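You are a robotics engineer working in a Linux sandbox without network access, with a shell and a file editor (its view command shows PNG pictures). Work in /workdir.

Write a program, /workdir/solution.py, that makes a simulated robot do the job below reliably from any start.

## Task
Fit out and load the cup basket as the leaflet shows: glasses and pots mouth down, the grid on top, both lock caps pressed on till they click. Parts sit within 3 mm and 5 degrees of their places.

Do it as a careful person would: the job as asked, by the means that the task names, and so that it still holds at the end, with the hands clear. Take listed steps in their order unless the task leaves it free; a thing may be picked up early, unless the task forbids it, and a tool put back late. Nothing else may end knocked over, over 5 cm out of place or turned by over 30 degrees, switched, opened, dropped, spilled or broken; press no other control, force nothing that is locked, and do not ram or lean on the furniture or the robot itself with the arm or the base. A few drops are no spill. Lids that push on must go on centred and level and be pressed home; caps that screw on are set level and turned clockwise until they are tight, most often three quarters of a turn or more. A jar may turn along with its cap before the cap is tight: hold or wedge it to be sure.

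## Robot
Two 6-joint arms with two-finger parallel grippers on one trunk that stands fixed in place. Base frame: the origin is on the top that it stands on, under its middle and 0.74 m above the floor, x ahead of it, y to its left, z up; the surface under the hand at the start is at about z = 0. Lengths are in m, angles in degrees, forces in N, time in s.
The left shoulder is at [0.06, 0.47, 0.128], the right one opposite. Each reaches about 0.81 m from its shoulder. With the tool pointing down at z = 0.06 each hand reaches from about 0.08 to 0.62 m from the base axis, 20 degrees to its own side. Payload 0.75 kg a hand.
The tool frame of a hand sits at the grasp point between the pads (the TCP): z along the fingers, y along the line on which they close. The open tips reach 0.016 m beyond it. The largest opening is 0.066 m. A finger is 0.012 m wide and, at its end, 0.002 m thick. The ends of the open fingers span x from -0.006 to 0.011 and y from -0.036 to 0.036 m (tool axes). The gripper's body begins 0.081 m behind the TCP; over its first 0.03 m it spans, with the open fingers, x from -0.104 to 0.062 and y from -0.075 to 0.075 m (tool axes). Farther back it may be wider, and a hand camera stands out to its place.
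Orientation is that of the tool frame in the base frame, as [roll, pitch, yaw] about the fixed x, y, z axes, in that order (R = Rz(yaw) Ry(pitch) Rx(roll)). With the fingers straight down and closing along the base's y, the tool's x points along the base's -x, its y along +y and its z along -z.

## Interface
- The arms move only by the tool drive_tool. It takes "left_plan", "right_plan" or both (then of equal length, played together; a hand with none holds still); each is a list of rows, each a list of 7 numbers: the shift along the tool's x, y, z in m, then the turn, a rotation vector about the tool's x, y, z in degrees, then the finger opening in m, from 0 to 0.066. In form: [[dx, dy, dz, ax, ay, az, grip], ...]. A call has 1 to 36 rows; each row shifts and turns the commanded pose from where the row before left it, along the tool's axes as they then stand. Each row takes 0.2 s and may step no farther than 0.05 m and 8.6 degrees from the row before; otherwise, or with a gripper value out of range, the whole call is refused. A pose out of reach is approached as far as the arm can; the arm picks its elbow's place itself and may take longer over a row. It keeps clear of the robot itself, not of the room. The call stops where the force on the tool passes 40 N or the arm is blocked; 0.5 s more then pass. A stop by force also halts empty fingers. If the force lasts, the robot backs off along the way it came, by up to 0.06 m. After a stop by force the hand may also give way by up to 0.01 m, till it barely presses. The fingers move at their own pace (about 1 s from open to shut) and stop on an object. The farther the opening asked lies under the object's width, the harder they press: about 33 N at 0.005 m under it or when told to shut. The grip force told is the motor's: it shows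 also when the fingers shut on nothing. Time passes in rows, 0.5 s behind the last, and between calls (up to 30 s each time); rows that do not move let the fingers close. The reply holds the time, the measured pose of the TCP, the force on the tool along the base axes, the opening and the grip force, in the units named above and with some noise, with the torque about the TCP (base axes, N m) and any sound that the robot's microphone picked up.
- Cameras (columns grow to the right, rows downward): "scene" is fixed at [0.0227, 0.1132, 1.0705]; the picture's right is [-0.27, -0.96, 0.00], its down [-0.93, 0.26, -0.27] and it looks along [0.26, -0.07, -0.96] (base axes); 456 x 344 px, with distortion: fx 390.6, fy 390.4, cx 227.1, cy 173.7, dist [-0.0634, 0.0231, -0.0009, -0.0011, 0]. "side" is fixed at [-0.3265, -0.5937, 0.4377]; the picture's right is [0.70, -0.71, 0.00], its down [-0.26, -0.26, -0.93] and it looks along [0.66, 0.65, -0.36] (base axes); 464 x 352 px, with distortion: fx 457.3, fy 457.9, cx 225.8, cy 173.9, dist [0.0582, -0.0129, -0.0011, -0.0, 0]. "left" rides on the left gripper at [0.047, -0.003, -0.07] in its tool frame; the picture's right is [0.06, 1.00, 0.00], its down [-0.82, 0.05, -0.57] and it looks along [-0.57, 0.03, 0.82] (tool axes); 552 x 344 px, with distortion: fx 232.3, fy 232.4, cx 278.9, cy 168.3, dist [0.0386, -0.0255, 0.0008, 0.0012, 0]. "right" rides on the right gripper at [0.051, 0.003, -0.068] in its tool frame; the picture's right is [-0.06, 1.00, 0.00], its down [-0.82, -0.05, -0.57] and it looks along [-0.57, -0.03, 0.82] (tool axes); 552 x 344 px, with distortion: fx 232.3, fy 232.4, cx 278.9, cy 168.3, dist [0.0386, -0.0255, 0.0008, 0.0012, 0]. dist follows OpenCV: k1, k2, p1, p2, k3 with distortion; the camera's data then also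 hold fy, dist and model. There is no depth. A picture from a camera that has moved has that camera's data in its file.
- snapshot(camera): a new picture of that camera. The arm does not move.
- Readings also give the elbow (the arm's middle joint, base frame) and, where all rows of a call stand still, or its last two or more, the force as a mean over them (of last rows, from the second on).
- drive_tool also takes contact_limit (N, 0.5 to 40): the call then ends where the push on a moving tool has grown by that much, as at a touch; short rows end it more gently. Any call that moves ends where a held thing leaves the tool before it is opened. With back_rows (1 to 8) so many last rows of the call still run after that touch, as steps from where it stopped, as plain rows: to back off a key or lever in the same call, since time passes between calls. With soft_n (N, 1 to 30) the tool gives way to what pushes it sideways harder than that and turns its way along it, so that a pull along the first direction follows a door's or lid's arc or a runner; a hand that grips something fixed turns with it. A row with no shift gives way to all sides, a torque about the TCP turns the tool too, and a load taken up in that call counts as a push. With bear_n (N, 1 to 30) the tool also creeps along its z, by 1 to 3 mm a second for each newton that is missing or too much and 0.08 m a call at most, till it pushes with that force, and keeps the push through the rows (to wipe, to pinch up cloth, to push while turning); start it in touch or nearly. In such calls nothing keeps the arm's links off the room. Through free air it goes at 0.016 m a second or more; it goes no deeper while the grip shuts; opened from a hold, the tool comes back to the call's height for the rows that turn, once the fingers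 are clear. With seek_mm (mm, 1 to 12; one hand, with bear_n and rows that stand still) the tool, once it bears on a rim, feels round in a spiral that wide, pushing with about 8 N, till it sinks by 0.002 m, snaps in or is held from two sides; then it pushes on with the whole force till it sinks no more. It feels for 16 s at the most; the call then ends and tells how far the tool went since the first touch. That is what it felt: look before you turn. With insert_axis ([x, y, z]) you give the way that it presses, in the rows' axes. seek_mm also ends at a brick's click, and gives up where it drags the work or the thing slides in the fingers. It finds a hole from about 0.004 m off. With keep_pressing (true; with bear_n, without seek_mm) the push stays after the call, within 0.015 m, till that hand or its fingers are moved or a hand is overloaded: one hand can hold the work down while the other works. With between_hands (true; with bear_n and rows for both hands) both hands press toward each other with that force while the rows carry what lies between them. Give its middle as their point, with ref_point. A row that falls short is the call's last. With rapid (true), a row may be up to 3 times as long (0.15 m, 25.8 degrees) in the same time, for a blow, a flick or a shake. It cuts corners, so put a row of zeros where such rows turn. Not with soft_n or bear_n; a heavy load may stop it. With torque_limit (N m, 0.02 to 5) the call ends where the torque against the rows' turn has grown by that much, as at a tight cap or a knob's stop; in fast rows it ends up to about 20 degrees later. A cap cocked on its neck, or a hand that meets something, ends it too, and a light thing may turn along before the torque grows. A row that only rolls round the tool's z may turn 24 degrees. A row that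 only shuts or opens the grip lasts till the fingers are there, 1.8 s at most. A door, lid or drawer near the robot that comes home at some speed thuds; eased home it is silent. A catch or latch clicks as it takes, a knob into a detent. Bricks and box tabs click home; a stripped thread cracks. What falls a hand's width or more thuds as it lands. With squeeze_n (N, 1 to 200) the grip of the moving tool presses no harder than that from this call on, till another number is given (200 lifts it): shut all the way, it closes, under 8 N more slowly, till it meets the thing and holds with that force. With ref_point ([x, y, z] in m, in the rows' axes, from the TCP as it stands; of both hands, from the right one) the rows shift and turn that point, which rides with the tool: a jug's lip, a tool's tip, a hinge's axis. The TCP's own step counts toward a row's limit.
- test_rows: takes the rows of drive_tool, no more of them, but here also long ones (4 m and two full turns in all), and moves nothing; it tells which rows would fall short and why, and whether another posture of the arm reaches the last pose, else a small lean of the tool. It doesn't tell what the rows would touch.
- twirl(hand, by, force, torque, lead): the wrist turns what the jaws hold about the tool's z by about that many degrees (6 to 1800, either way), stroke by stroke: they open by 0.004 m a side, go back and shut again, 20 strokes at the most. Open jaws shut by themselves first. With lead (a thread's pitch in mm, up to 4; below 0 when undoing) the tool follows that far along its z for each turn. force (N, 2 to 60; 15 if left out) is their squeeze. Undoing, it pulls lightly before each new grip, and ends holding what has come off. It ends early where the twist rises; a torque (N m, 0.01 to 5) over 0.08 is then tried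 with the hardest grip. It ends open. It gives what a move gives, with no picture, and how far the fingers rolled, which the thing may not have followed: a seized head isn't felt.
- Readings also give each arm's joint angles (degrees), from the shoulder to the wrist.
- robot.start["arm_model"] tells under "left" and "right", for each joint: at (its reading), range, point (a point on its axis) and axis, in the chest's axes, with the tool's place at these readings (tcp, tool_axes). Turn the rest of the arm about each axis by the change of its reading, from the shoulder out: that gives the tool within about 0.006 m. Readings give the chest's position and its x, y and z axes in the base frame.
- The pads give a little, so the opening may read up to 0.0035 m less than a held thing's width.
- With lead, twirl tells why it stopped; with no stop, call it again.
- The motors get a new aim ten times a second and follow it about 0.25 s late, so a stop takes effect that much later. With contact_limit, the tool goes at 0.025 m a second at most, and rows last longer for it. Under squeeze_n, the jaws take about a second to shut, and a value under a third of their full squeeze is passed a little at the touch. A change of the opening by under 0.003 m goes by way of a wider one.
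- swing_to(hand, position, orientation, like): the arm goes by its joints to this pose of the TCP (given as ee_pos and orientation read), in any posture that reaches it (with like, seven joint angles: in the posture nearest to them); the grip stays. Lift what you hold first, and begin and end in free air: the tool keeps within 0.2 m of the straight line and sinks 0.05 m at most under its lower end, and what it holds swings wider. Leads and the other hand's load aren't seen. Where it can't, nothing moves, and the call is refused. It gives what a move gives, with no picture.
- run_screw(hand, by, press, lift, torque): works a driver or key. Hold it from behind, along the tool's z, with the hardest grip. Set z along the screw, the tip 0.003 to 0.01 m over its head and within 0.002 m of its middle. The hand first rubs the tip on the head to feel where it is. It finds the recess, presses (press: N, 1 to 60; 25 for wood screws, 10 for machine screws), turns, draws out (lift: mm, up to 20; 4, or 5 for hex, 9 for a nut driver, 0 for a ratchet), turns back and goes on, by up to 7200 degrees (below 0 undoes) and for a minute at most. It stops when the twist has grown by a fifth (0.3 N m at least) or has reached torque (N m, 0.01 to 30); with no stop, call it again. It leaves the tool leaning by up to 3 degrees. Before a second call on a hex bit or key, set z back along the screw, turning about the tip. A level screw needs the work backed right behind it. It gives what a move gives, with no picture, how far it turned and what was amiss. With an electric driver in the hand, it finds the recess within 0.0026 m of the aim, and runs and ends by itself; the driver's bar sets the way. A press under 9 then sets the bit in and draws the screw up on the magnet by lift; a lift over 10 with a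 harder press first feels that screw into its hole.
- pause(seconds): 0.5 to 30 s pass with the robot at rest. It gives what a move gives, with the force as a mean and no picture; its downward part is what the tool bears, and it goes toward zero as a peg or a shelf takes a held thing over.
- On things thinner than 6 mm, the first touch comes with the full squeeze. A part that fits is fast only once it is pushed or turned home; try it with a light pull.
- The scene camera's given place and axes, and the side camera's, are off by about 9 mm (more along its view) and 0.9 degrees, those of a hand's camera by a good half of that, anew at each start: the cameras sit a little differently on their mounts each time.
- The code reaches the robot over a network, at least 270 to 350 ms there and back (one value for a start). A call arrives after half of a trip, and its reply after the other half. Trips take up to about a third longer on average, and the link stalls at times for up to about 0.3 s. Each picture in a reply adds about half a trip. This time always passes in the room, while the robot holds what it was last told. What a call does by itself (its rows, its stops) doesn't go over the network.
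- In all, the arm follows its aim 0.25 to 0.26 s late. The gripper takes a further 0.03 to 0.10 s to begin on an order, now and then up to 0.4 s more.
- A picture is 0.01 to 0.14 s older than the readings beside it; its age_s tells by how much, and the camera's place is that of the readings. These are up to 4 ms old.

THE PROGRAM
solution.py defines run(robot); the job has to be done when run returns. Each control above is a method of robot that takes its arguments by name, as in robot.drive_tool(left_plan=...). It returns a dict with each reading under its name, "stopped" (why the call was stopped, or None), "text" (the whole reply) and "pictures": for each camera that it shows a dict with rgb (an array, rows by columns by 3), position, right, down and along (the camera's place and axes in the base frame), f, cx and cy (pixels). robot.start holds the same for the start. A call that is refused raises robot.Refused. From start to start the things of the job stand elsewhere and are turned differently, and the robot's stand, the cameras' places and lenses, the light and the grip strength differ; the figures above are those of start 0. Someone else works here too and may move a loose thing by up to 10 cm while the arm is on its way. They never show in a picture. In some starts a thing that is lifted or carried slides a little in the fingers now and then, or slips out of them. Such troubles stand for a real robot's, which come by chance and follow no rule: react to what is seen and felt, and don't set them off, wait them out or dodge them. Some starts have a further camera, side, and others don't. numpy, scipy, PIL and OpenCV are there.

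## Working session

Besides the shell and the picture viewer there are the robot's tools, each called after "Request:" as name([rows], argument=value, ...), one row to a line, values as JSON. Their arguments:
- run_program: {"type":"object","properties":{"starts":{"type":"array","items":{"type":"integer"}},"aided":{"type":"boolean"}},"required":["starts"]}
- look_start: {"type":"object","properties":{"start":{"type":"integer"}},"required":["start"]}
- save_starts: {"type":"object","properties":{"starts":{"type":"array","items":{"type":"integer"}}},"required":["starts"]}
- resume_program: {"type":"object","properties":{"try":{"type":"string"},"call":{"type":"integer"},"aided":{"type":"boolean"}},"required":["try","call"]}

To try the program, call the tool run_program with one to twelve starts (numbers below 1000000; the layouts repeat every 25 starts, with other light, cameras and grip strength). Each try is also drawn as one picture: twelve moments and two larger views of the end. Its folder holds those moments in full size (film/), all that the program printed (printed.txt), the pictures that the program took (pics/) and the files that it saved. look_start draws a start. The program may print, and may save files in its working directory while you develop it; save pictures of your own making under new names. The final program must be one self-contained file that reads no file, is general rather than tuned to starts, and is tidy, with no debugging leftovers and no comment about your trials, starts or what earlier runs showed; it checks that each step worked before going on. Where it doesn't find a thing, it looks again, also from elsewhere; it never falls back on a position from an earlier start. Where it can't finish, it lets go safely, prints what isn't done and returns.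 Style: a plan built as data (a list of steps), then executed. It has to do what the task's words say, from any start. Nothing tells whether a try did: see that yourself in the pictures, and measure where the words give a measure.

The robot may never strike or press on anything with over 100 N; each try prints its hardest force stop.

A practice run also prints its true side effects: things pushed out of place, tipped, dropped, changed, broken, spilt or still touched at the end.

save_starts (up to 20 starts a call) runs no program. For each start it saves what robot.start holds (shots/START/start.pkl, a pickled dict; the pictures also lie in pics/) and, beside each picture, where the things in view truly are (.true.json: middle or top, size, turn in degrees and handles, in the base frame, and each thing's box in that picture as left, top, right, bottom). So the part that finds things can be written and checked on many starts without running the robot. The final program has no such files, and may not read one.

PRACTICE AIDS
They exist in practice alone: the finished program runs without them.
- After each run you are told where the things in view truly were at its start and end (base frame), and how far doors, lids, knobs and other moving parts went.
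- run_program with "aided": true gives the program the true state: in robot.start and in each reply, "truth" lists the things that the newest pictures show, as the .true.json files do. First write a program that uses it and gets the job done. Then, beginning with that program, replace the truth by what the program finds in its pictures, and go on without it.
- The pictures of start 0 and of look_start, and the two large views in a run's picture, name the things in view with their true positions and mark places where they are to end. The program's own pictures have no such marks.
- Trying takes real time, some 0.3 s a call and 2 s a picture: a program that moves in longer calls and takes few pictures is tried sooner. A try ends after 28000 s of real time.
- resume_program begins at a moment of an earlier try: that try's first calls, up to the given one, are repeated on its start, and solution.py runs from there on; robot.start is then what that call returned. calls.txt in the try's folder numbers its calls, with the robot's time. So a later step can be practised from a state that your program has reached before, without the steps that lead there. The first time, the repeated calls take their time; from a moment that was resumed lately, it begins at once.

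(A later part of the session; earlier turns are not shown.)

```bash
cd /workdir && cat src/d_arm.py src/e_planner.py
```

```text
# ---------------------------------------------------------------- arms

DOWN = np.diag([-1.0, 1.0, -1.0])
TOOL_AXES = np.array([[0, 0, 1], [0, 1, 0], [-1, 0, 0]], float)
PAD = np.array([3.0, 0.0, 10.0])
WIDE = 66.0
WRIST_REACH = 590.0
JOINT_LOW = np.radians([-170, 12, 0, -100, 12, -165])
JOINT_HIGH = np.radians([170, 175, 155, 100, 121, 165])


def leaning(degrees):
    """A tool pointing down, its fingers swung forward along x by that much."""
    return spin(-Y * np.radians(degrees)) @ DOWN


class Arm:
    """One arm. Its joints read a little off and trail their command; both are made up for here."""

    def __init__(self, robot, name, pair):
        self.robot, self.name, self.pair = robot, name, pair
        start = robot.start
        model = start['arm_model'][name]
        shoulder, elbow, wrist, tcp = 1000 * np.array([model['point'][i] for i in (1, 3, 5)] + [model['tcp']])
        self.links = norm([elbow - shoulder, wrist - elbow, tcp - wrist], axis=1)
        self.shoulder = shoulder + 1000 * np.array(start['chest position'])
        self.side = np.sign(self.shoulder[1])
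        self.offsets = np.zeros(6)
        self.trim = np.zeros(6)
        self.drift = shift()
        self.load = None
        self.opening = WIDE
        self.note(start)
        self.aim, self.aim_known = self.tool, False
        self.mount = self.told_mount = inv(self.tool) @ Shot.told_frame(start['pictures'][name])

    def note(self, reply):
        rotation = Rotation.from_euler('xyz', reply[f'{self.name}_orientation'], degrees=True).as_matrix()
        self.joints = self.inverse(self.drift @ pose(rotation, 1000 * np.array(reply[f'{self.name}_ee_pos'])))
        self.width = 1000 * reply[f'{self.name}_grip_width']
        self.force = np.array(reply[f'{self.name}_force'])

    def displace(self, offset):
        """Take the whole arm to stand that far from where it was thought to."""
        self.shoulder = self.shoulder + offset
        self.drift, self.aim = shift(*offset) @ self.drift, shift(*offset) @ self.aim

    def holds(self, shape):
        return max(shape.grip.width - 7, 1) < self.width < 1.17 * shape.grip.width + 3.5

    @property
    def tool(self):
        return self.forward(self.joints + self.offsets)

    def bulk(self, tool):
        """The hand and its load as things, with the tool at the given pose."""
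        if self.load is None:
            return [Thing(hand_shape(round(self.opening)), tool)]
        shape = self.load.shape
        return [Thing(hand_shape(round(shape.grip.width)), tool), Thing(shape, tool @ self.load.frame)]

    def forward(self, joints):
        waist, lift, bend, roll, pitch, twirl = joints
        upper = spin(Z * waist) @ spin(-Y * lift)
        fore = upper @ spin(Y * bend)
        hand = fore @ spin(X * roll) @ spin(Y * pitch) @ spin(X * twirl)
        return pose(hand @ TOOL_AXES, self.shoulder + self.links @ [upper[:, 0], fore[:, 0], hand[:, 0]])

    def wrist(self, tool):
        """The wrist's place, from the shoulder."""
        return tool[:3, 3] - self.links[2] * tool[:3, 2] - self.shoulder

    def inverse(self, tool):
        upper, fore, _ = self.links
        wrist = self.wrist(tool)
        bend = np.arccos(np.clip((wrist @ wrist - upper ** 2 - fore ** 2) / (2 * upper * fore), -1, 1))
        lift = np.arctan2(wrist[2], norm(wrist[:2])) + np.arctan2(fore * np.sin(bend), upper + fore * np.cos(bend))
        waist = np.arctan2(wrist[1], wrist[0])
        rest = (spin(Z * waist) @ spin(Y * (bend - lift))).T @ tool[:3, :3] @ TOOL_AXES.T
        return np.array([waist, lift, bend, np.arctan2(rest[1, 0], -rest[2, 0]),
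                         np.arccos(np.clip(rest[0, 0], -1, 1)), np.arctan2(rest[0, 1], rest[0, 2])])

    def reaches(self, tool, spare=0.0):
        wrist = self.wrist(tool)
        if norm(wrist) > WRIST_REACH - spare or norm(wrist[:2]) < 120:
            return False
        joints, body = self.inverse(tool) - self.offsets, carry(tool, -110 * Z) - self.shoulder
        meets_base = body[2] < 100 and norm(body[:2]) < 135 + 45 * min(abs(joints[5]), 1) + min(180 - tilt(tool), 20)
        return not meets_base and np.all((JOINT_LOW < joints) & (joints < JOINT_HIGH))

    def drawn_in(self, tool):
        """The pose, brought toward the shoulder as far as is needed to reach it."""
        wrist = self.wrist(tool)
        allowed = np.sqrt((WRIST_REACH + 5) ** 2 - wrist[2] ** 2)
        return shift(*wrist[:2] * min(0, allowed / norm(wrist[:2]) - 1)) @ tool

    def lag(self, joints, ways):
        """How far each joint trails its command when it moves the given way (-1 to 1)."""
        reach = norm(self.wrist(self.forward(joints))[:2]) / 500
        sag = np.array([0, 1.35 * reach - 0.18, -0.55, 0, -0.05, 0])
        friction = np.array([0.1, 0.86 * reach - 0.05, 0.35, 0.1, 0.15, 0.1])
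        return np.radians(sag + friction * ways) + self.trim

    def resync(self):
        """Give the robot a command that is known exactly."""
        aim = inv(self.drift) @ self.drawn_in(self.forward(self.joints + self.lag(self.joints, np.zeros(6))))
        angles = Rotation.from_matrix(aim[:3, :3]).as_euler('xyz', degrees=True).round(1)
        position = (aim[:3, 3] / 1000).round(4)
        try:
            reply = self.robot.swing_to(hand=self.name, position=position.tolist(), orientation=angles.tolist())
        except self.robot.Refused:
            return
        for arm in self.pair:
            arm.note(reply)
        self.aim = self.drift @ pose(Rotation.from_euler('xyz', angles, degrees=True).as_matrix(), 1000 * position)
        self.aim_known = not reply['stopped']

    def drive(self, aims):
        """Send commanded poses, one per row; returns the replies' text."""
        heard, aims = '', list(aims)
        while aims:
            rows = []
            while aims and len(rows) < 36:
                twist = to_twist(inv(self.aim) @ aims[0])
                excess = max(norm(twist[:3]) / 45, norm(twist[3:]) / 140)
                if excess > 1:
                    twist /= np.ceil(excess)
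                else:
                    aims.pop(0)
                metres, degrees = (twist[:3] / 1000).round(4), np.degrees(twist[3:] / 1000).round(2)
                self.aim = self.aim @ pose(spin(np.radians(degrees)), 1000 * metres)
                rows.append([*metres.tolist(), *degrees.tolist(), round(float(self.opening) / 1000, 4)])
            try:
                reply = self.robot.drive_tool(**{f'{self.name}_plan': rows})
                for arm in self.pair:
                    arm.note(reply)
                heard += reply['text']
                problem = reply['stopped'] or ('out of reach' in reply['text'] and 'a pose was out of reach')
            except self.robot.Refused as refusal:
                problem = str(refusal)
            if problem:
                self.aim = self.forward(self.joints + self.lag(self.joints, np.zeros(6)))
                self.aim_known = False
                raise Trouble(f'the {self.name} arm stopped: {problem}')
        return heard

    def follow(self, tools):
        """Take the tool through poses, one per row, leading each joint by its lag."""
        path = [self.joints] + [self.inverse(self.drawn_in(tool)) - self.offsets for tool in tools]
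        return self.drive([self.forward(joints + self.lag(joints, np.tanh((joints - path[max(i - 3, 0)]) / 0.0015)))
                           for i, joints in enumerate(path[1:])])

    def creep(self, *stations, pace=4.0):
        """Go straight to each of some poses close by, at so many mm a row."""
        tools = []
        for start, end in zip((self.tool, *stations), stations):
            twist = to_twist(inv(start) @ end)
            count = 1 + int(max(norm(twist[:3]), norm(twist[3:]) / 8) / pace)
            tools += [start @ from_twist(twist * (i + 1) / count) for i in range(count)]
        return self.follow(tools)

    def settle(self, tool, within, point=PAD, pace=4.0):
        """Creep to a pose till a point of the tool frame is within so many mm of where it should be."""
        tool = self.drawn_in(tool)
        for count in range(8):
            self.creep(tool, pace=pace)
            miss = np.r_[carry(tool, point) - carry(self.tool, point), to_twist(tool @ inv(self.tool))[3:]]
            if norm(miss * (1, 1, 0.25, 0.02, 0.02, 0.06)) < within:
                return
            if count and norm(miss[:3]) > max(16 - 2 * count, 7):
                raise Trouble(f'something is in the way of the {self.name} hand')
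            self.trim = np.clip(self.trim + 0.35 * (self.inverse(tool) - self.offsets - self.joints), -0.012, 0.012)

    def grip(self, opening):
        self.opening = opening
        self.drive([self.aim] * 3)

    def snap(self):
        picture = self.robot.snapshot(camera=self.name)['pictures'][self.name]
        self.joints = self.inverse(self.drift @ Shot.told_frame(picture) @ inv(self.told_mount))
        shot = Shot(picture, self.tool @ self.mount)
        shot.block_fingers(self.tool, self.width)
        return shot

    def fit_mount(self, pictures):
        """Find how the camera truly sits on the hand, from the fingers in its pictures."""
        mount = self.told_mount
        shots = [Shot(picture, mount) for picture in pictures]
        fingers = finger_shape(self.width)
        steps = np.r_[0:13:1.5, -12:0:1.5]
        frame = best_of(shots, fingers, [shift(*mount[:3, :3] @ step) for step in lattice(steps, steps, steps * 1.3)])
        found = fit(shots, fingers, frame, (3, 3, 3, 6, 6, 6), spans=(6, 4, 3, 2, 2), pivot=mount[:3, 3])
        if found.quality < 0.6:
            raise Trouble(f'the {self.name} fingers are not made out')
        self.mount = inv(found.frame) @ mount

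    def fit_offsets(self, views, basket):
        """Find the joints' offsets from (joint readings, basket seen from the tool) pairs.

        Returns the basket's pose and the worst misfit.
        """
        def misfits(values):
            frame = inv(basket @ from_twist(np.r_[values[6:8], 0, 0, 0, values[8]]))
            return np.concatenate([
                to_twist(frame @ self.forward(joints + values[:6] / 1000) @ seen) * (1, 1, 1, 0.1, 0.1, 0.2)
                for joints, seen in views] + [0.3 * values / (6, 6, 6, 40, 40, 40, 200, 200, 200)])

        best = least_squares(misfits, np.zeros(9), method='lm', max_nfev=60)
        self.offsets = best.x[:6] / 1000
        return basket @ from_twist(np.r_[best.x[6:8], 0, 0, 0, best.x[8]]), abs(best.fun[:-9]).max()


# ---------------------------------------------------------------- planning

SAFE_HEIGHT = 112.0
SHOULDER_ROOM = 125.0
RELEASE = 7.0
LOOK_BACK = shift(0, 25, -120)
LEANS = (0, 10, -10, 20, -20, 28, 35)
RIGHTING_LEANS = (35, 45, -45, 55, -55, 65, 80, -80, 92, -92, 110, -110, 125, -130, 140)

# A way to hold a part: the part's pose, turned to suit, the tool's pose in the part's frame, and the fingers' opening.
Hold = namedtuple('Hold', 'cost frame tool opening')


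def cloud_of(things):
    return np.vstack([carry(thing.frame, thing.shape.cloud) for thing in things])


def lowest(things):
    return min(carry(thing.frame, thing.shape.corners)[:, 2].min() for thing in things)


def clearance(things, cloud):
    """How far the things keep from a cloud of points, up to 40 mm."""
    least = 40.0
    for thing in things:
        low, high = thing.shape.boxes.transpose(1, 0, 2)
        local = (cloud - thing.frame[:3, 3]) @ thing.frame[:3, :3]
        local = local[np.all((low.min(0) - 40 < local) & (local < high.max(0) + 40), axis=1), None]
        outside = np.maximum(low - local, local - high)
        least = (norm(np.maximum(outside, 0), axis=2) + np.minimum(outside.max(2), 0)).min(initial=least)
    return least


def fouls_shoulder(arm, things, spare=0.0):
    """Whether one of the things would catch on the arm's own shoulder when it is raised."""
    return any(norm(cloud_of([thing])[:, :2] - arm.shoulder[:2], axis=1).min() < SHOULDER_ROOM + spare
               for thing in things)


def sidestep(arm, cloud):
    """The level shift that takes the load out from under the shoulder and keeps clearest of the cloud."""
    def merit(slide):
        return min(clearance(arm.bulk(shift(z=25) @ slide @ arm.tool), cloud), 20) - norm(slide[:2, 3]) / 5

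    slides = [shift(*offset) for offset in lattice(range(-90, 91, 10), range(-90, 91, 10))]
    return max((slide for slide in slides if not fouls_shoulder(arm, arm.bulk(slide @ arm.tool)[1:], 8)), key=merit)


def joint_path(arm, stations):
    """Poses a row apart that lead through the stations, given as joint angles."""
    tools = []
    for start, end in zip(stations, stations[1:]):
        marks = [arm.forward(joints) for joints in np.linspace(start, end, 5)]
        twists = np.array([to_twist(inv(a) @ b) for a, b in zip(marks, marks[1:])])
        rows = max(norm(twists[:, :3], axis=1).sum() / 28, norm(twists[:, 3:], axis=1).sum() / 100)
        shares = np.linspace(0, 1, int(np.ceil(rows - 0.001)) + 1)[1:]
        shares -= 0.06 * np.sin(2 * np.pi * shares)
        tools += [arm.forward(start + share * (end - start)) for share in shares]
    return tools


def route(arm, goal, cloud):
    """The freest way to the goal. Longer ways pass over everything that may stand on the table."""
    ends = [arm.tool, arm.drawn_in(goal)]
    margins = np.array([min(clearance(arm.bulk(tool), cloud), 22) - 2 for tool in ends])
    floor = min(SAFE_HEIGHT, *(lowest(arm.bulk(tool)) for tool in ends))

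    def station(tool, height, tuck):
        wrist = arm.wrist(tool)[:2]
        raised = arm.drawn_in(shift(z=max(0, height - lowest(arm.bulk(tool)))) @ tool)
        return arm.inverse(shift(*-wrist * np.clip(tuck, 0, max(norm(wrist) - 220, 0)) / norm(wrist)) @ raised)

    def freedom(tool):
        bulk, distances = arm.bulk(tool), np.array([apart(tool, end) for end in ends])
        if lowest(bulk) < (SAFE_HEIGHT if distances.min() > 45 else floor) - 8:
            return 0
        share = (clearance(bulk, cloud) + 3) / max(min(20, *(margins + distances / 10)) + 3, 0.1)
        return min(share, 0.5) if fouls_shoulder(arm, bulk[1:]) else share

    best = (0.35, None)
    for height, tuck in [(0, 0)] + list(itertools.product((SAFE_HEIGHT, 160, 220), (0, 40, 100, 180))):
        first, last = ([station(tool, height, min(tuck, 30)), station(tool, height, tuck)] for tool in ends)
        tools = joint_path(arm, [arm.inverse(ends[0]), *first, *last[::-1], arm.inverse(ends[1])])
        best = max(best, (min(map(freedom, tools), default=1), tools), key=lambda option: option[0])
        if best[0] >= 1:
            break
    if best[1] is None:
        raise Trouble(f'the {arm.name} arm has no free way')
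    return best[1]


def viewpoint(arm, target, distance, dip, things, heading=None):
    """A free tool pose whose camera looks at the target from about that distance, dip and heading."""
    radial = bearing(target - arm.shoulder)
    cloud = cloud_of(things)
    tall = [thing for thing in things if thing.shape in (LEAFLET, MAST)]
    options = lattice(radial + arm.side * np.arange(-48, 85, 12), range(30, 91, 8),
                      distance * np.array([0.85, 1, 1.15, 1.3, 1.5]), (17, 25))
    off_heading = options[:, 0] - radial if heading is None else 2 * wrapped(options[:, 0] - heading, 180)
    costs = (off_heading / 40) ** 2 + (((options[:, 1:] - (dip, distance, 17)) / (12, 45, 8)) ** 2).sum(1)
    for azimuth, slope, length, off_axis in options[np.argsort(costs + abs(options[:, 0] - radial) / 60)]:
        rotation = spin(Z * np.radians(azimuth)) @ leaning(90 - slope - off_axis)
        eye = target - length * rotation @ spin(-Y * np.radians(off_axis)) @ Z
        tool = pose(rotation, eye - rotation @ arm.mount[:3, 3])
        if (arm.reaches(tool) and lowest(arm.bulk(tool)) > SAFE_HEIGHT and clearance(arm.bulk(tool), cloud) > 38
                and not hidden(eye, target + lattice((-40, 40), (-40, 40), (0,)), tall).all()):
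            return tool
    raise Trouble(f'the {arm.name} hand has no view of {target.round()}')


def grips_of(thing):
    """The (cost, tool pose in the thing's frame) pairs with which a thing may be taken."""
    points, leans, shortfalls = thing.shape.grip.points, LEANS, (0,)
    if not upright(thing.frame):
        points, leans, shortfalls = np.outer((0.65, 0.8, 0.4, 0.2), thing.shape.height * Z), RIGHTING_LEANS, (0, 2.5)
    return [(3 * rank + 4 * short, shift(*point) @ pose(leaning(lean)) @ shift(*-PAD - short * Z))
            for (rank, point), lean, short in itertools.product(enumerate(points), leans, shortfalls)]


def best_hold(arm, shape, frame, grip, cloud, taking, spare=0.0, room=3.0):
    """The best turn of a grip for taking a part from a pose or leaving it there; None if none will do."""
    width, holds = shape.width_at(carry(grip, PAD)), []
    openings = [shape.grip.opening if taking else width + RELEASE]
    if taking and shape in CUPS:
        openings = [*openings * (room > 0), width + 5]
    for degrees, opening in itertools.product(shape.turns, openings):
        hand, turned = hand_shape(round(opening)), frame @ turn(Z, degrees)
        tool = turned @ grip
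        raised = shift(z=shape.grip.entry + 4) @ tool
        closes_level = abs(tool[2, 1]) < 0.3
        if closes_level and arm.reaches(raised, spare) and arm.reaches(tool) and lowest([Thing(hand, tool)]) > 0:
            away = arm.drawn_in(tool @ LOOK_BACK if taking else shift(z=20) @ raised)
            gap = clearance([Thing(hand, tool)], cloud)
            if gap > room and arm.reaches(away, -10) and clearance([Thing(hand, raised), Thing(hand, away)], cloud) > 8:
                joints = arm.inverse(raised)
                slant = ((180 - tilt(tool)) / 20) ** 2 + 100 * tool[2, 1] ** 2
                strain = 0.6 / joints[2] ** 2 + 0.2 / joints[4] ** 2 + joints[5] ** 2 / 3
                tightness = 60 / (gap + 3 - room) + openings[0] - opening
                holds.append(Hold(tightness + slant + strain, turned, grip, opening))
    return min(holds, key=lambda hold: hold.cost, default=None)
```

```bash
cd /workdir && cat src/f_bench.py
```

```text
# ---------------------------------------------------------------- the work place

# Heading, dip and distance of the views of the basket on which an arm calibrates itself.
CALIBRATION_VIEWS = ((55, 54, 320), (20, 38, 280), (25, 62, 260), (55, 70, 240), (88, 62, 280), (88, 38, 300),
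                     (50, 38, 250), (55, 46, 340))
# Dip of the views into the basket, and how far aside of the line from the shoulder.
BASKET_VIEWS = ((62, 0), (46, -25), (60, 40))
BASKET_SLACK = (1.5, 1.5, 1.5, 5, 5, 5)
SURVEY_SPOTS = [(x, y) for x in (430, 300, 170, 560, 60) for y in (-340, -150, 0, 150, 340)]
POT_TOP = np.vstack([ring(radius, 56.5, 24)[:, :3] for radius in (3, 6, 9, 12, 14.5)])
POT_SIDE = np.vstack([ring(23.5 - 0.09 * z, z, 24)[np.r_[-4:5], :3] for z in (10, 20, 30, 40, 48)])


def resting_slack(frame):
    """How far the pose of a part that rests on the table may be off."""
    return np.array((3, 3, 2, 7, 7, 20) if abs(frame[2, 2]) > 0.5 else (2, 3, 3, 80, 7, 0.01))


def same_pose(first, second, millimetres):
    return apart(first, second) < millimetres and abs(bearing((inv(first) @ second)[:, 0])) < millimetres / 2


def overlaps(thing, others):
    if isinstance(thing.shape, Round):
        return clearance(others, thing.middle[None]) < 0.4 * thing.shape.radius
    return clearance(others, cloud_of([thing])) < 9


def whiteness(shot, frame):
    """Over 0 for a cream pot, which is evenly bright and warm in tone; under 0 for a steel one; nan for neither."""
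    side = carry(turn(Z, bearing(carry(inv(frame), shot.eye))), POT_SIDE)
    patches = [shot.project(carry(frame, points)) for points in (POT_TOP if upright(frame) else side, side)]
    if min(shot.shows(pixels).mean() for pixels in patches) < 0.5:
        return np.nan
    top, side = (sample(shot.rgb, pixels[shot.shows(pixels)]) + 1 for pixels in patches)
    colour = np.median(top, axis=0) / np.median(top, axis=0).mean()
    if np.ptp(colour) > 0.2:
        return np.nan
    white = np.percentile(shot.channel('grey')[shot.blocked == 0], 99)
    dim, bright, shade = np.log(np.r_[np.percentile(top.mean(1), (25, 75)), np.percentile(side.mean(1), 25)] / white)
    return 3.6 + 9.4 * dim + 4.8 * shade - 1.84 * np.log(bright - dim + 0.02) + 53.5 * (colour[0] - colour[2])


def bore_agrees(shot, frame):
    """Whether a cap's bore shows as a dark spot, or does not, as that pose would have it."""
    eye = carry(inv(frame), shot.eye)
    scale = shot.picture['f'] / norm(eye)
    spots = shot.project(Thing(CAP, frame).middle) + scale * lattice(range(-8, 9), range(-8, 9))[:, None]
    inner, outer = (sample(shot.channel(CAP.colour), spots + scale * ring(radius, 0, 12)[:, :2])
                    for radius in (1.5, 6.5))
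    if np.any(inner.mean(1) < 0.87 * outer.min(1) - 2):
        return eye[2] < -0.3 * norm(eye)
    return eye[2] > -0.8 * norm(eye) or not shot.shows(spots).all()


def identify(shots, shape, frame, covers, strictness=1.0):
    """The part that the pictures show at about that pose; None if they show none. Either pot stands for both."""
    if shape in POTS:
        scores = [whiteness(shot, frame) for shot in shots]
        if np.isnan(scores).all():
            return None
        shape = CREAM_POT if np.nansum(scores) > 0 else SAUCE_POT
    if shape is CAP and not all(bore_agrees(shot, frame) for shot in shots):
        return None
    if isinstance(shape, Round):
        thing = fit(shots, shape, frame, resting_slack(frame), covers)
        thing.quality *= presence(shots, thing, covers) * (thing.support / 80 / len(shots)) ** 0.25
        return thing if thing.quality > strictness * (0.28 if upright(frame) else 0.36) else None
    thing = fit(shots, shape, best_of(shots, shape, nudged(frame, 12, 6, 1.2)), resting_slack(frame), covers)
    return thing if thing.quality > 0.65 else None


class Bench:
    """What is known of the work place, and how the arms get about in it and look at it."""

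    def __init__(self, robot):
        self.robot = robot
        self.arms = []
        self.arms += [Arm(robot, name, self.arms) for name in ('left', 'right')]
        self.fixed = [Thing(MAST, shift())] + [Thing(ARM_BASE, shift(*arm.shoulder[:2])) for arm in self.arms]
        self.basket = self.leaflet = None
        self.scene_error = shift()
        self.rack = []
        self.loose = []
        self.fitted = {}
        self.last_fall = None
        self.album = []
        self.vain_surveys = 0

    @property
    def upset(self):
        """Whether parts may have fallen over."""
        return self.last_fall is not None or self.vain_surveys > 0

    def other(self, arm):
        return self.arms[arm is self.arms[0]]

    def contents(self, frame=None):
        """The parts in the basket, if it stood at that pose. A fitted grid belongs to the basket's own shape."""
        frame = self.basket.frame if frame is None else frame
        return [Thing(part.shape, frame @ part.frame) for part in self.fitted.values() if part.shape is not GRID]

    def standing(self, but=None):
        things = self.fixed + self.rack + self.loose
        if self.basket:
            things += [self.leaflet, self.basket] + self.contents()
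        return [thing for thing in things if thing is not but]

    def around(self, arm):
        """Everything but the arm's own hand and load."""
        other = self.other(arm)
        return self.standing() + other.bulk(other.tool)

    def go(self, arm, tool):
        if not arm.aim_known:
            arm.resync()
        tools = route(arm, tool, cloud_of(self.around(arm)))
        arm.trim *= 0.85 ** len(tools)
        arm.follow(tools)

    def rest(self, arm):
        tool = pose(DOWN, arm.shoulder + (270 if arm.load else 220, -40 * arm.side, 100))
        if apart(tool, arm.tool) > 30:
            self.go(arm, tool)

    def aim_camera(self, arm, target, distance, dip, heading=None):
        self.go(arm, viewpoint(arm, np.array(target, float), distance, dip, self.around(arm), heading))

    def overview(self):
        for arm in self.arms:
            self.rest(arm)
        shot = Shot(self.robot.snapshot(camera='scene')['pictures']['scene'])
        shot.frame = self.scene_error @ shot.frame
        return shot

    # ------------------------------------------------------------ the basket

    def basket_guesses(self, shot, covers, tips):
        """The basket's known pose, then the results of a search with the camera tipped by these mrad."""
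        shape, told, known, options = self.basket.shape, shot.frame, levelled(self.basket.frame, TABLE), []
        yield known
        for about_x, about_y in lattice(tips, tips):
            shot.frame = pose(spin((about_x / 1000, about_y / 1000, 0)) @ told[:3, :3], told[:3, 3])
            score, frame = sweep(shot, shape, known, 140, range(-40, 41, 2))[0]
            options.append((score, told @ inv(shot.frame) @ frame))
        shot.frame = told
        slack = np.r_[6, 6, 3, 8, 8, 20] + max(tips) * np.r_[0.1, 0.1, 0.1, 0.5, 0.5, 0.2]
        for _, frame in sorted(options, key=lambda option: -option[0])[:4]:
            yield fit([shot], shape.rim, frame, slack, covers, spans=(6, 4, 3, 2)).frame

    def sight_basket(self, shot, covers=(), tips=(0, -20, 20)):
        """The basket's pose in a picture that shows much of it, or None."""
        shape, best = self.basket.shape, (0, None)
        for guess in self.basket_guesses(shot, covers, tips):
            things = [*covers, *self.contents(guess)]
            basket = track_mesh(shot, shape, guess, things)
            rim = fit([shot], shape.rim, basket.frame, [0.01] * 6, things, spans=(1.5,))
            if min(rim.quality, basket.quality) > 0.55:
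                best = max(best, (rim.quality * basket.support, basket.frame), key=lambda option: option[0])
            if min(rim.quality, basket.quality + 0.1) > 0.78:
                break
        return best[1]

    def basket_views(self):
        """Pictures from the empty hands, from one place after another, each with the basket's pose in it."""
        target = carry(self.basket.frame, 40 * Z)
        for (dip, aside), arm in itertools.product(BASKET_VIEWS, [arm for arm in self.arms if arm.load is None]):
            self.rest(self.other(arm))
            self.aim_camera(arm, target, 330, dip, bearing(target - arm.shoulder) + aside * arm.side if aside else None)
            shot = arm.snap()
            frame = self.sight_basket(shot, self.loose)
            if frame is not None:
                yield shot, frame

    def find_basket(self):
        for _, frame in self.basket_views():
            self.basket.frame = levelled(frame, TABLE)
            return
        raise Trouble('the basket is not found')

    def far_look(self, arm, parts):
        """A picture from the other hand, and the basket's pose in it or None."""
        far = self.other(arm).snap()
        far.covers = self.loose + arm.bulk(arm.tool)[:1]
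        seen = self.sight_basket(far, parts)
        if seen is not None and not same_pose(seen, self.basket.frame, 10):
            raise Trouble('the basket has been moved')
        return far, seen

    def look(self, arm, parts):
        """Pictures of the basket from this hand and, if it makes the basket out, from the other.

        From close by, one mesh looks like the next, so it is the other hand that tells where the basket is.
        """
        near = arm.snap()
        near.covers = self.loose
        if any(part.shape is GRID for part in parts):
            return [near]
        far, seen = self.far_look(arm, parts)
        guesses = nudged(self.basket.frame if seen is None else seen, 4, 4, 1)
        self.basket.frame = best_of([near], self.basket.shape, guesses, [*parts, *self.contents()], lead=3)
        if seen is None:
            return [near]
        far.frame = self.basket.frame @ inv(seen) @ far.frame
        return [near, far]

    def look_from(self, arm, tool):
        """The grid hides the basket from the hand that brings it, so that hand first looks from the same pose."""
        self.go(arm, tool)
        shots = self.look(arm, [])[:1]
        basket = fit(shots, BASKET, self.basket.frame, BASKET_SLACK, self.contents(), spans=(5, 4, 3, 2, 1.5))
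        if basket.quality < 0.6:
            raise Trouble('the basket is not made out')
        self.basket.frame = basket.frame

    def measure(self, shots, shape, guesses, slack, pivot=(0, 0, 0)):
        """Measure a part, and the basket with it, in the pictures of a look; the likeliest guess comes first."""
        near, basket, covers = shots[0], self.basket.frame, [self.basket] + self.contents()

        def basket_at(values):
            return twisted(basket, values[:6])

        def refined(frame):
            def part_at(values):
                return twisted(frame, values[6:], pivot)

            sightings = [(near, self.basket.shape, basket_at, covers[1:] + [Thing(shape, frame)]),
                         (near, shape, part_at, covers)]
            sightings += [(far, shape.rim, lambda values: basket @ inv(basket_at(values)) @ part_at(values), covers)
                          for far in shots[1:]]
            values, found, visible = adjust(sightings, np.r_[BASKET_SLACK, slack], (5, 4, 3, 2, 1.5))
            if len(shots) == 1 and found[0] < 0.5 * visible[0] - 10:
                raise Trouble('the basket is not made out')
            return Thing(shape, part_at(values), found[1:].sum() / max(visible[1:].sum(), 20)), basket_at(values)

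        likely, searched = refined(guesses[0]), refined(best_of(shots, shape, guesses, covers))
        part, self.basket.frame = searched if searched[0].quality > likely[0].quality + 0.06 else likely
        for far in shots[1:]:
            far.frame = self.basket.frame @ inv(basket) @ far.frame
        return part

    # ------------------------------------------------------------ calibration

    def calibrate(self):
        """Find the basket and the leaflet, and by them how the hands and their cameras truly sit."""
        scene = self.overview()
        for arm in self.arms:
            arm.fit_mount([self.robot.start['pictures'][arm.name], arm.snap().picture])
        leaflet = sweep(scene, LEAFLET, shift(510, 0, 0) @ turn(Y, LEAFLET_LEAN), 180)[0][1]
        frame = sweep(scene, BASKET, shift(340, 0, TABLE), 220, range(0, 180, 2))[0][1]
        self.leaflet = Thing(LEAFLET, leaflet)
        self.basket = Thing(BASKET, swivelled(frame, 180 * (frame[:2, 1].sum() < 0)))
        shots = []
        for arm in self.arms:
            shots += self.calibrate_arm(arm)
        self.align_arms()
        for arm, joints, shot in shots:
            shot.frame = arm.forward(joints + arm.offsets) @ arm.mount
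        shots = [shot for _, _, shot in shots]
        slides = [shift(x, y) @ leaflet for x, y in np.vstack([(0, 0), lattice(range(-60, 61, 3), range(-60, 61, 3))])]
        self.leaflet.frame = best_of(shots, LEAFLET, slides, [self.basket])
        self.scene_error = self.leaflet.frame @ inv(leaflet) @ self.scene_error

    def calibrate_arm(self, arm):
        views, shots = [], []
        for heading, dip, distance in CALIBRATION_VIEWS * 3:
            self.aim_camera(arm, carry(self.basket.frame, 20 * Z), distance, dip, -arm.side * heading)
            shot = arm.snap()
            frame = self.sight_basket(shot, tips=(0, -20, 20) if views else (0, -45, 45, -90, 90))
            if frame is None:
                continue
            shots.append((arm, arm.joints, shot))
            views.append((arm.joints, inv(arm.tool) @ frame))
            while True:
                self.basket.frame, misfit = arm.fit_offsets(views, levelled(frame, TABLE))
                if misfit < 1.5 or len(views) == 1:
                    break
                del views[0]
            if len(views) == len(CALIBRATION_VIEWS):
                return shots
        raise Trouble(f'the {arm.name} arm could not be calibrated')

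    def align_arms(self):
        """Make the hands agree on where the basket is; mostly it is the waist joints that read off."""
        frames = [self.sight_basket(arm.snap()) for arm in self.arms]
        if any(frame is None for frame in frames):
            raise Trouble('the basket is not made out')
        effects = [np.r_[np.cross(Z, frame[:3, 3] - arm.shoulder)[:2], 1000] for arm, frame in zip(self.arms, frames)]
        slopes = np.c_[effects[0], -effects[1]]
        difference = np.r_[(frames[1] - frames[0])[:2, 3], to_twist(inv(frames[0]) @ frames[1])[5]]
        angles = np.linalg.lstsq(slopes, difference, rcond=None)[0]
        rest = (difference - slopes @ angles) * (1, 1, 0)
        if norm(rest) > 25:
            raise Trouble('the hands disagree on the basket')
        for arm, angle in zip(self.arms, angles):
            arm.offsets[0] += angle
            arm.displace(arm.side * rest / 2)
        slide = shift(*effects[0][:2] * angles[0] + rest[:2] / 2)
        self.basket.frame = slide @ swivelled(frames[0], np.degrees(angles[0]))

    # ------------------------------------------------------------ loose parts

    def missing(self):
        known = self.loose + list(self.fitted.values()) + [arm.load for arm in self.arms if arm.load]
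        return [shape for shape, count in STOCK.items() if sum(thing.shape is shape for thing in known) < count]

    def in_the_open(self, shot, shape, frame):
        """Whether a part could be there, and the picture would show nearly all of it."""
        place = abs((inv(self.basket.frame) @ frame)[:3, 3])
        on_grid = np.all(place[:2] < (124, 90)) and not overlaps(Thing(shape, frame), self.contents())
        if not (on_grid if place[2] > POST_TOP else np.any(place[:2] > (104, 98))):
            return False
        points = carry(frame, shape.outline[::3, :3] if upright(frame) else shape.cloud)
        screens = self.fixed + [self.leaflet] + ([] if upright(frame) else [self.basket] + self.contents())
        shown = shot.shows(shot.project(points)) & ~hidden(shot.eye, points, screens)
        grids = [thing for thing in self.loose if thing.shape is GRID and shape is LONG_DIVIDER]
        at_hand = abs(frame[1, 3]) < 400 if self.last_fall is None else apart(frame, self.last_fall) < 330
        at_hand |= upright(frame) and abs(frame[1, 3]) < 520
        off_grid = clearance(grids, carry(frame, [(0, 0, 0)])) > 10
        return shown.mean() > (0.6 if shape is GRID else 0.85) and at_hand and off_grid

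    def stances(self, shape):
        """The poses in which a round part is looked for."""
        lost = self.upset and any(kind in self.missing() for kind in (POTS if shape in POTS else [shape]))
        levels = (0, POST_TOP + GRID_PLATE) if lost and self.basket.shape is COVERED_BASKET else (0,)
        return [shift(z=level) @ stance for level in levels for stance in [shift()] + shape.fallen * lost]

    def hints(self, shots, shape, spot, span, strictness=1.0):
        """The poses around a spot at which the pictures hint at a part, best first."""
        if isinstance(shape, Round):
            frames = scan(shots, shape, self.stances(shape), spot, span, strictness)
        else:
            guess = shift(*spot, RACK_TOP if shape in DIVIDERS else TABLE)
            peaks = sweep(shots[0], shape, guess, span, range(0, 180, 2), 4 * STOCK[shape])
            frames = [frame for score, frame in peaks if score > 0.2]
        return (frame for frame in frames if any(self.in_the_open(shot, shape, frame) for shot in shots))

    def sighted(self, shots, spot, shapes, span=200, strictness=1.0):
        """The parts of these shapes that the pictures show around the spot."""
        options, found = [], []
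        for shape in dict.fromkeys(SAUCE_POT if shape in POTS else shape for shape in shapes):
            views = shots if isinstance(shape, Round) else shots[:1]
            options += [identify(views, shape, frame, [self.basket] + self.contents(), strictness)
                        for frame in itertools.islice(self.hints(views, shape, spot, span, strictness), span * 3 // 10)]
        for thing in sorted(filter(None, options), key=lambda thing: -thing.quality):
            if not overlaps(thing, found):
                found.append(thing)
        return found

    def enter(self, found):
        """Add parts to the loose ones. Where that makes too many of a kind, the least certain ones go."""
        standing = [thing for thing in found if upright(thing.frame)]
        known, self.loose = standing + [thing for thing in self.loose if not overlaps(thing, standing)], []
        fallen = [thing for thing in found if not overlaps(thing, known)]
        for thing in sorted(known, key=lambda thing: -thing.quality) + fallen:
            if thing.shape in self.missing():
                self.loose.append(thing)
        slots = [Thing(RACK, thing.frame) for thing in found if thing.shape in DIVIDERS]
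        self.rack = slots + [old for old in self.rack if all(apart(old.frame, slot.frame) > 15 for slot in slots)]

    def inspect(self, spot, shapes):
        """Look down on a spot of the table with the nearer hand, and also from aside if parts may have fallen."""
        arm, shots = self.arms[int(spot[1] < 0)], []
        if arm.load:
            arm = self.other(arm)
        if norm(self.other(arm).tool[:2, 3] - spot) < 330:
            self.rest(self.other(arm))
        aside = bearing(spot - arm.shoulder[:2]) + 35 * arm.side
        for dip, heading in ((80, None), (56, aside))[:1 + self.upset]:
            with contextlib.suppress(Trouble):
                self.aim_camera(arm, (*spot, 30), 330, dip, heading)
                shots.append(arm.snap())
        if shots:
            self.album += shots
            self.enter(self.sighted(shots, spot, shapes))

    def pool(self):
        """A pot may match its surroundings so well that only many pictures together show it."""
        for spot in SURVEY_SPOTS:
            around = (*spot, 30) + lattice((-50, 0, 50), (-50, 0, 50), (0,))
            shots = sorted((shot for shot in self.album if shot.shows(shot.project(around)).mean() > 0.7),
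                           key=lambda shot: norm(shot.eye[:2] - spot))
            if len(shots) > 3:
                self.enter(self.sighted(shots[:7], spot, POTS, span=90, strictness=0.42))

    def rummage(self):
        """Look for the missing cups in the basket, however they may have fallen into it."""
        shapes, shots = [shape for shape in CUPS if shape in self.missing()], []
        for shot, frame in self.basket_views() if shapes else ():
            shot.frame = self.basket.frame @ inv(frame) @ shot.frame
            shots.append(shot)
        for shape in shapes if len(shots) > 2 else ():
            things = [self.basket] + self.contents() + self.loose
            fits = [thing for thing in tumbled_fits(shots, shape, things)
                    if thing.quality > 0.22 and thing.middle[2] > 24 and clearance(things, thing.middle[None]) > 8]
            self.loose += sorted(fits, key=lambda thing: thing.quality)[-1:]

    def survey(self):
        """Look for the parts that are not accounted for: first where the overview hints at one, then all over."""
        scene, self.album = self.overview(), []
        rounds = [shape for shape in STOCK if isinstance(shape, Round)]
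        for shape in sorted(self.missing(), key=lambda shape: shape is LONG_DIVIDER):
            tried = []
            for frame in self.hints([scene], shape, (330, 0), 480):
                if shape not in self.missing() or len(tried) == 3 * STOCK[shape]:
                    break
                hint = Thing(shape, frame)
                if all(norm((hint.middle - thing.middle)[:2]) > 25 for thing in self.loose + tried):
                    tried.append(hint)
                    kin = DIVIDERS if shape in DIVIDERS else [GRID] if shape is GRID else []
                    self.inspect(hint.middle[:2], [*kin, *rounds])
        for thing in [thing for thing in self.loose if thing.shape in DIVIDERS]:
            if set(DIVIDERS) & set(self.missing()):
                self.inspect(thing.frame[:2, 3], DIVIDERS)
        near_fall = [] if self.last_fall is None else list(self.last_fall[:2, 3] + ring(150, 0, 5)[:, :2])
        for spot in near_fall + SURVEY_SPOTS:
            if self.missing():
                self.inspect(spot, self.missing())
        if set(POTS) & set(self.missing()):
            self.pool()
        self.vain_surveys += bool(self.missing())
```

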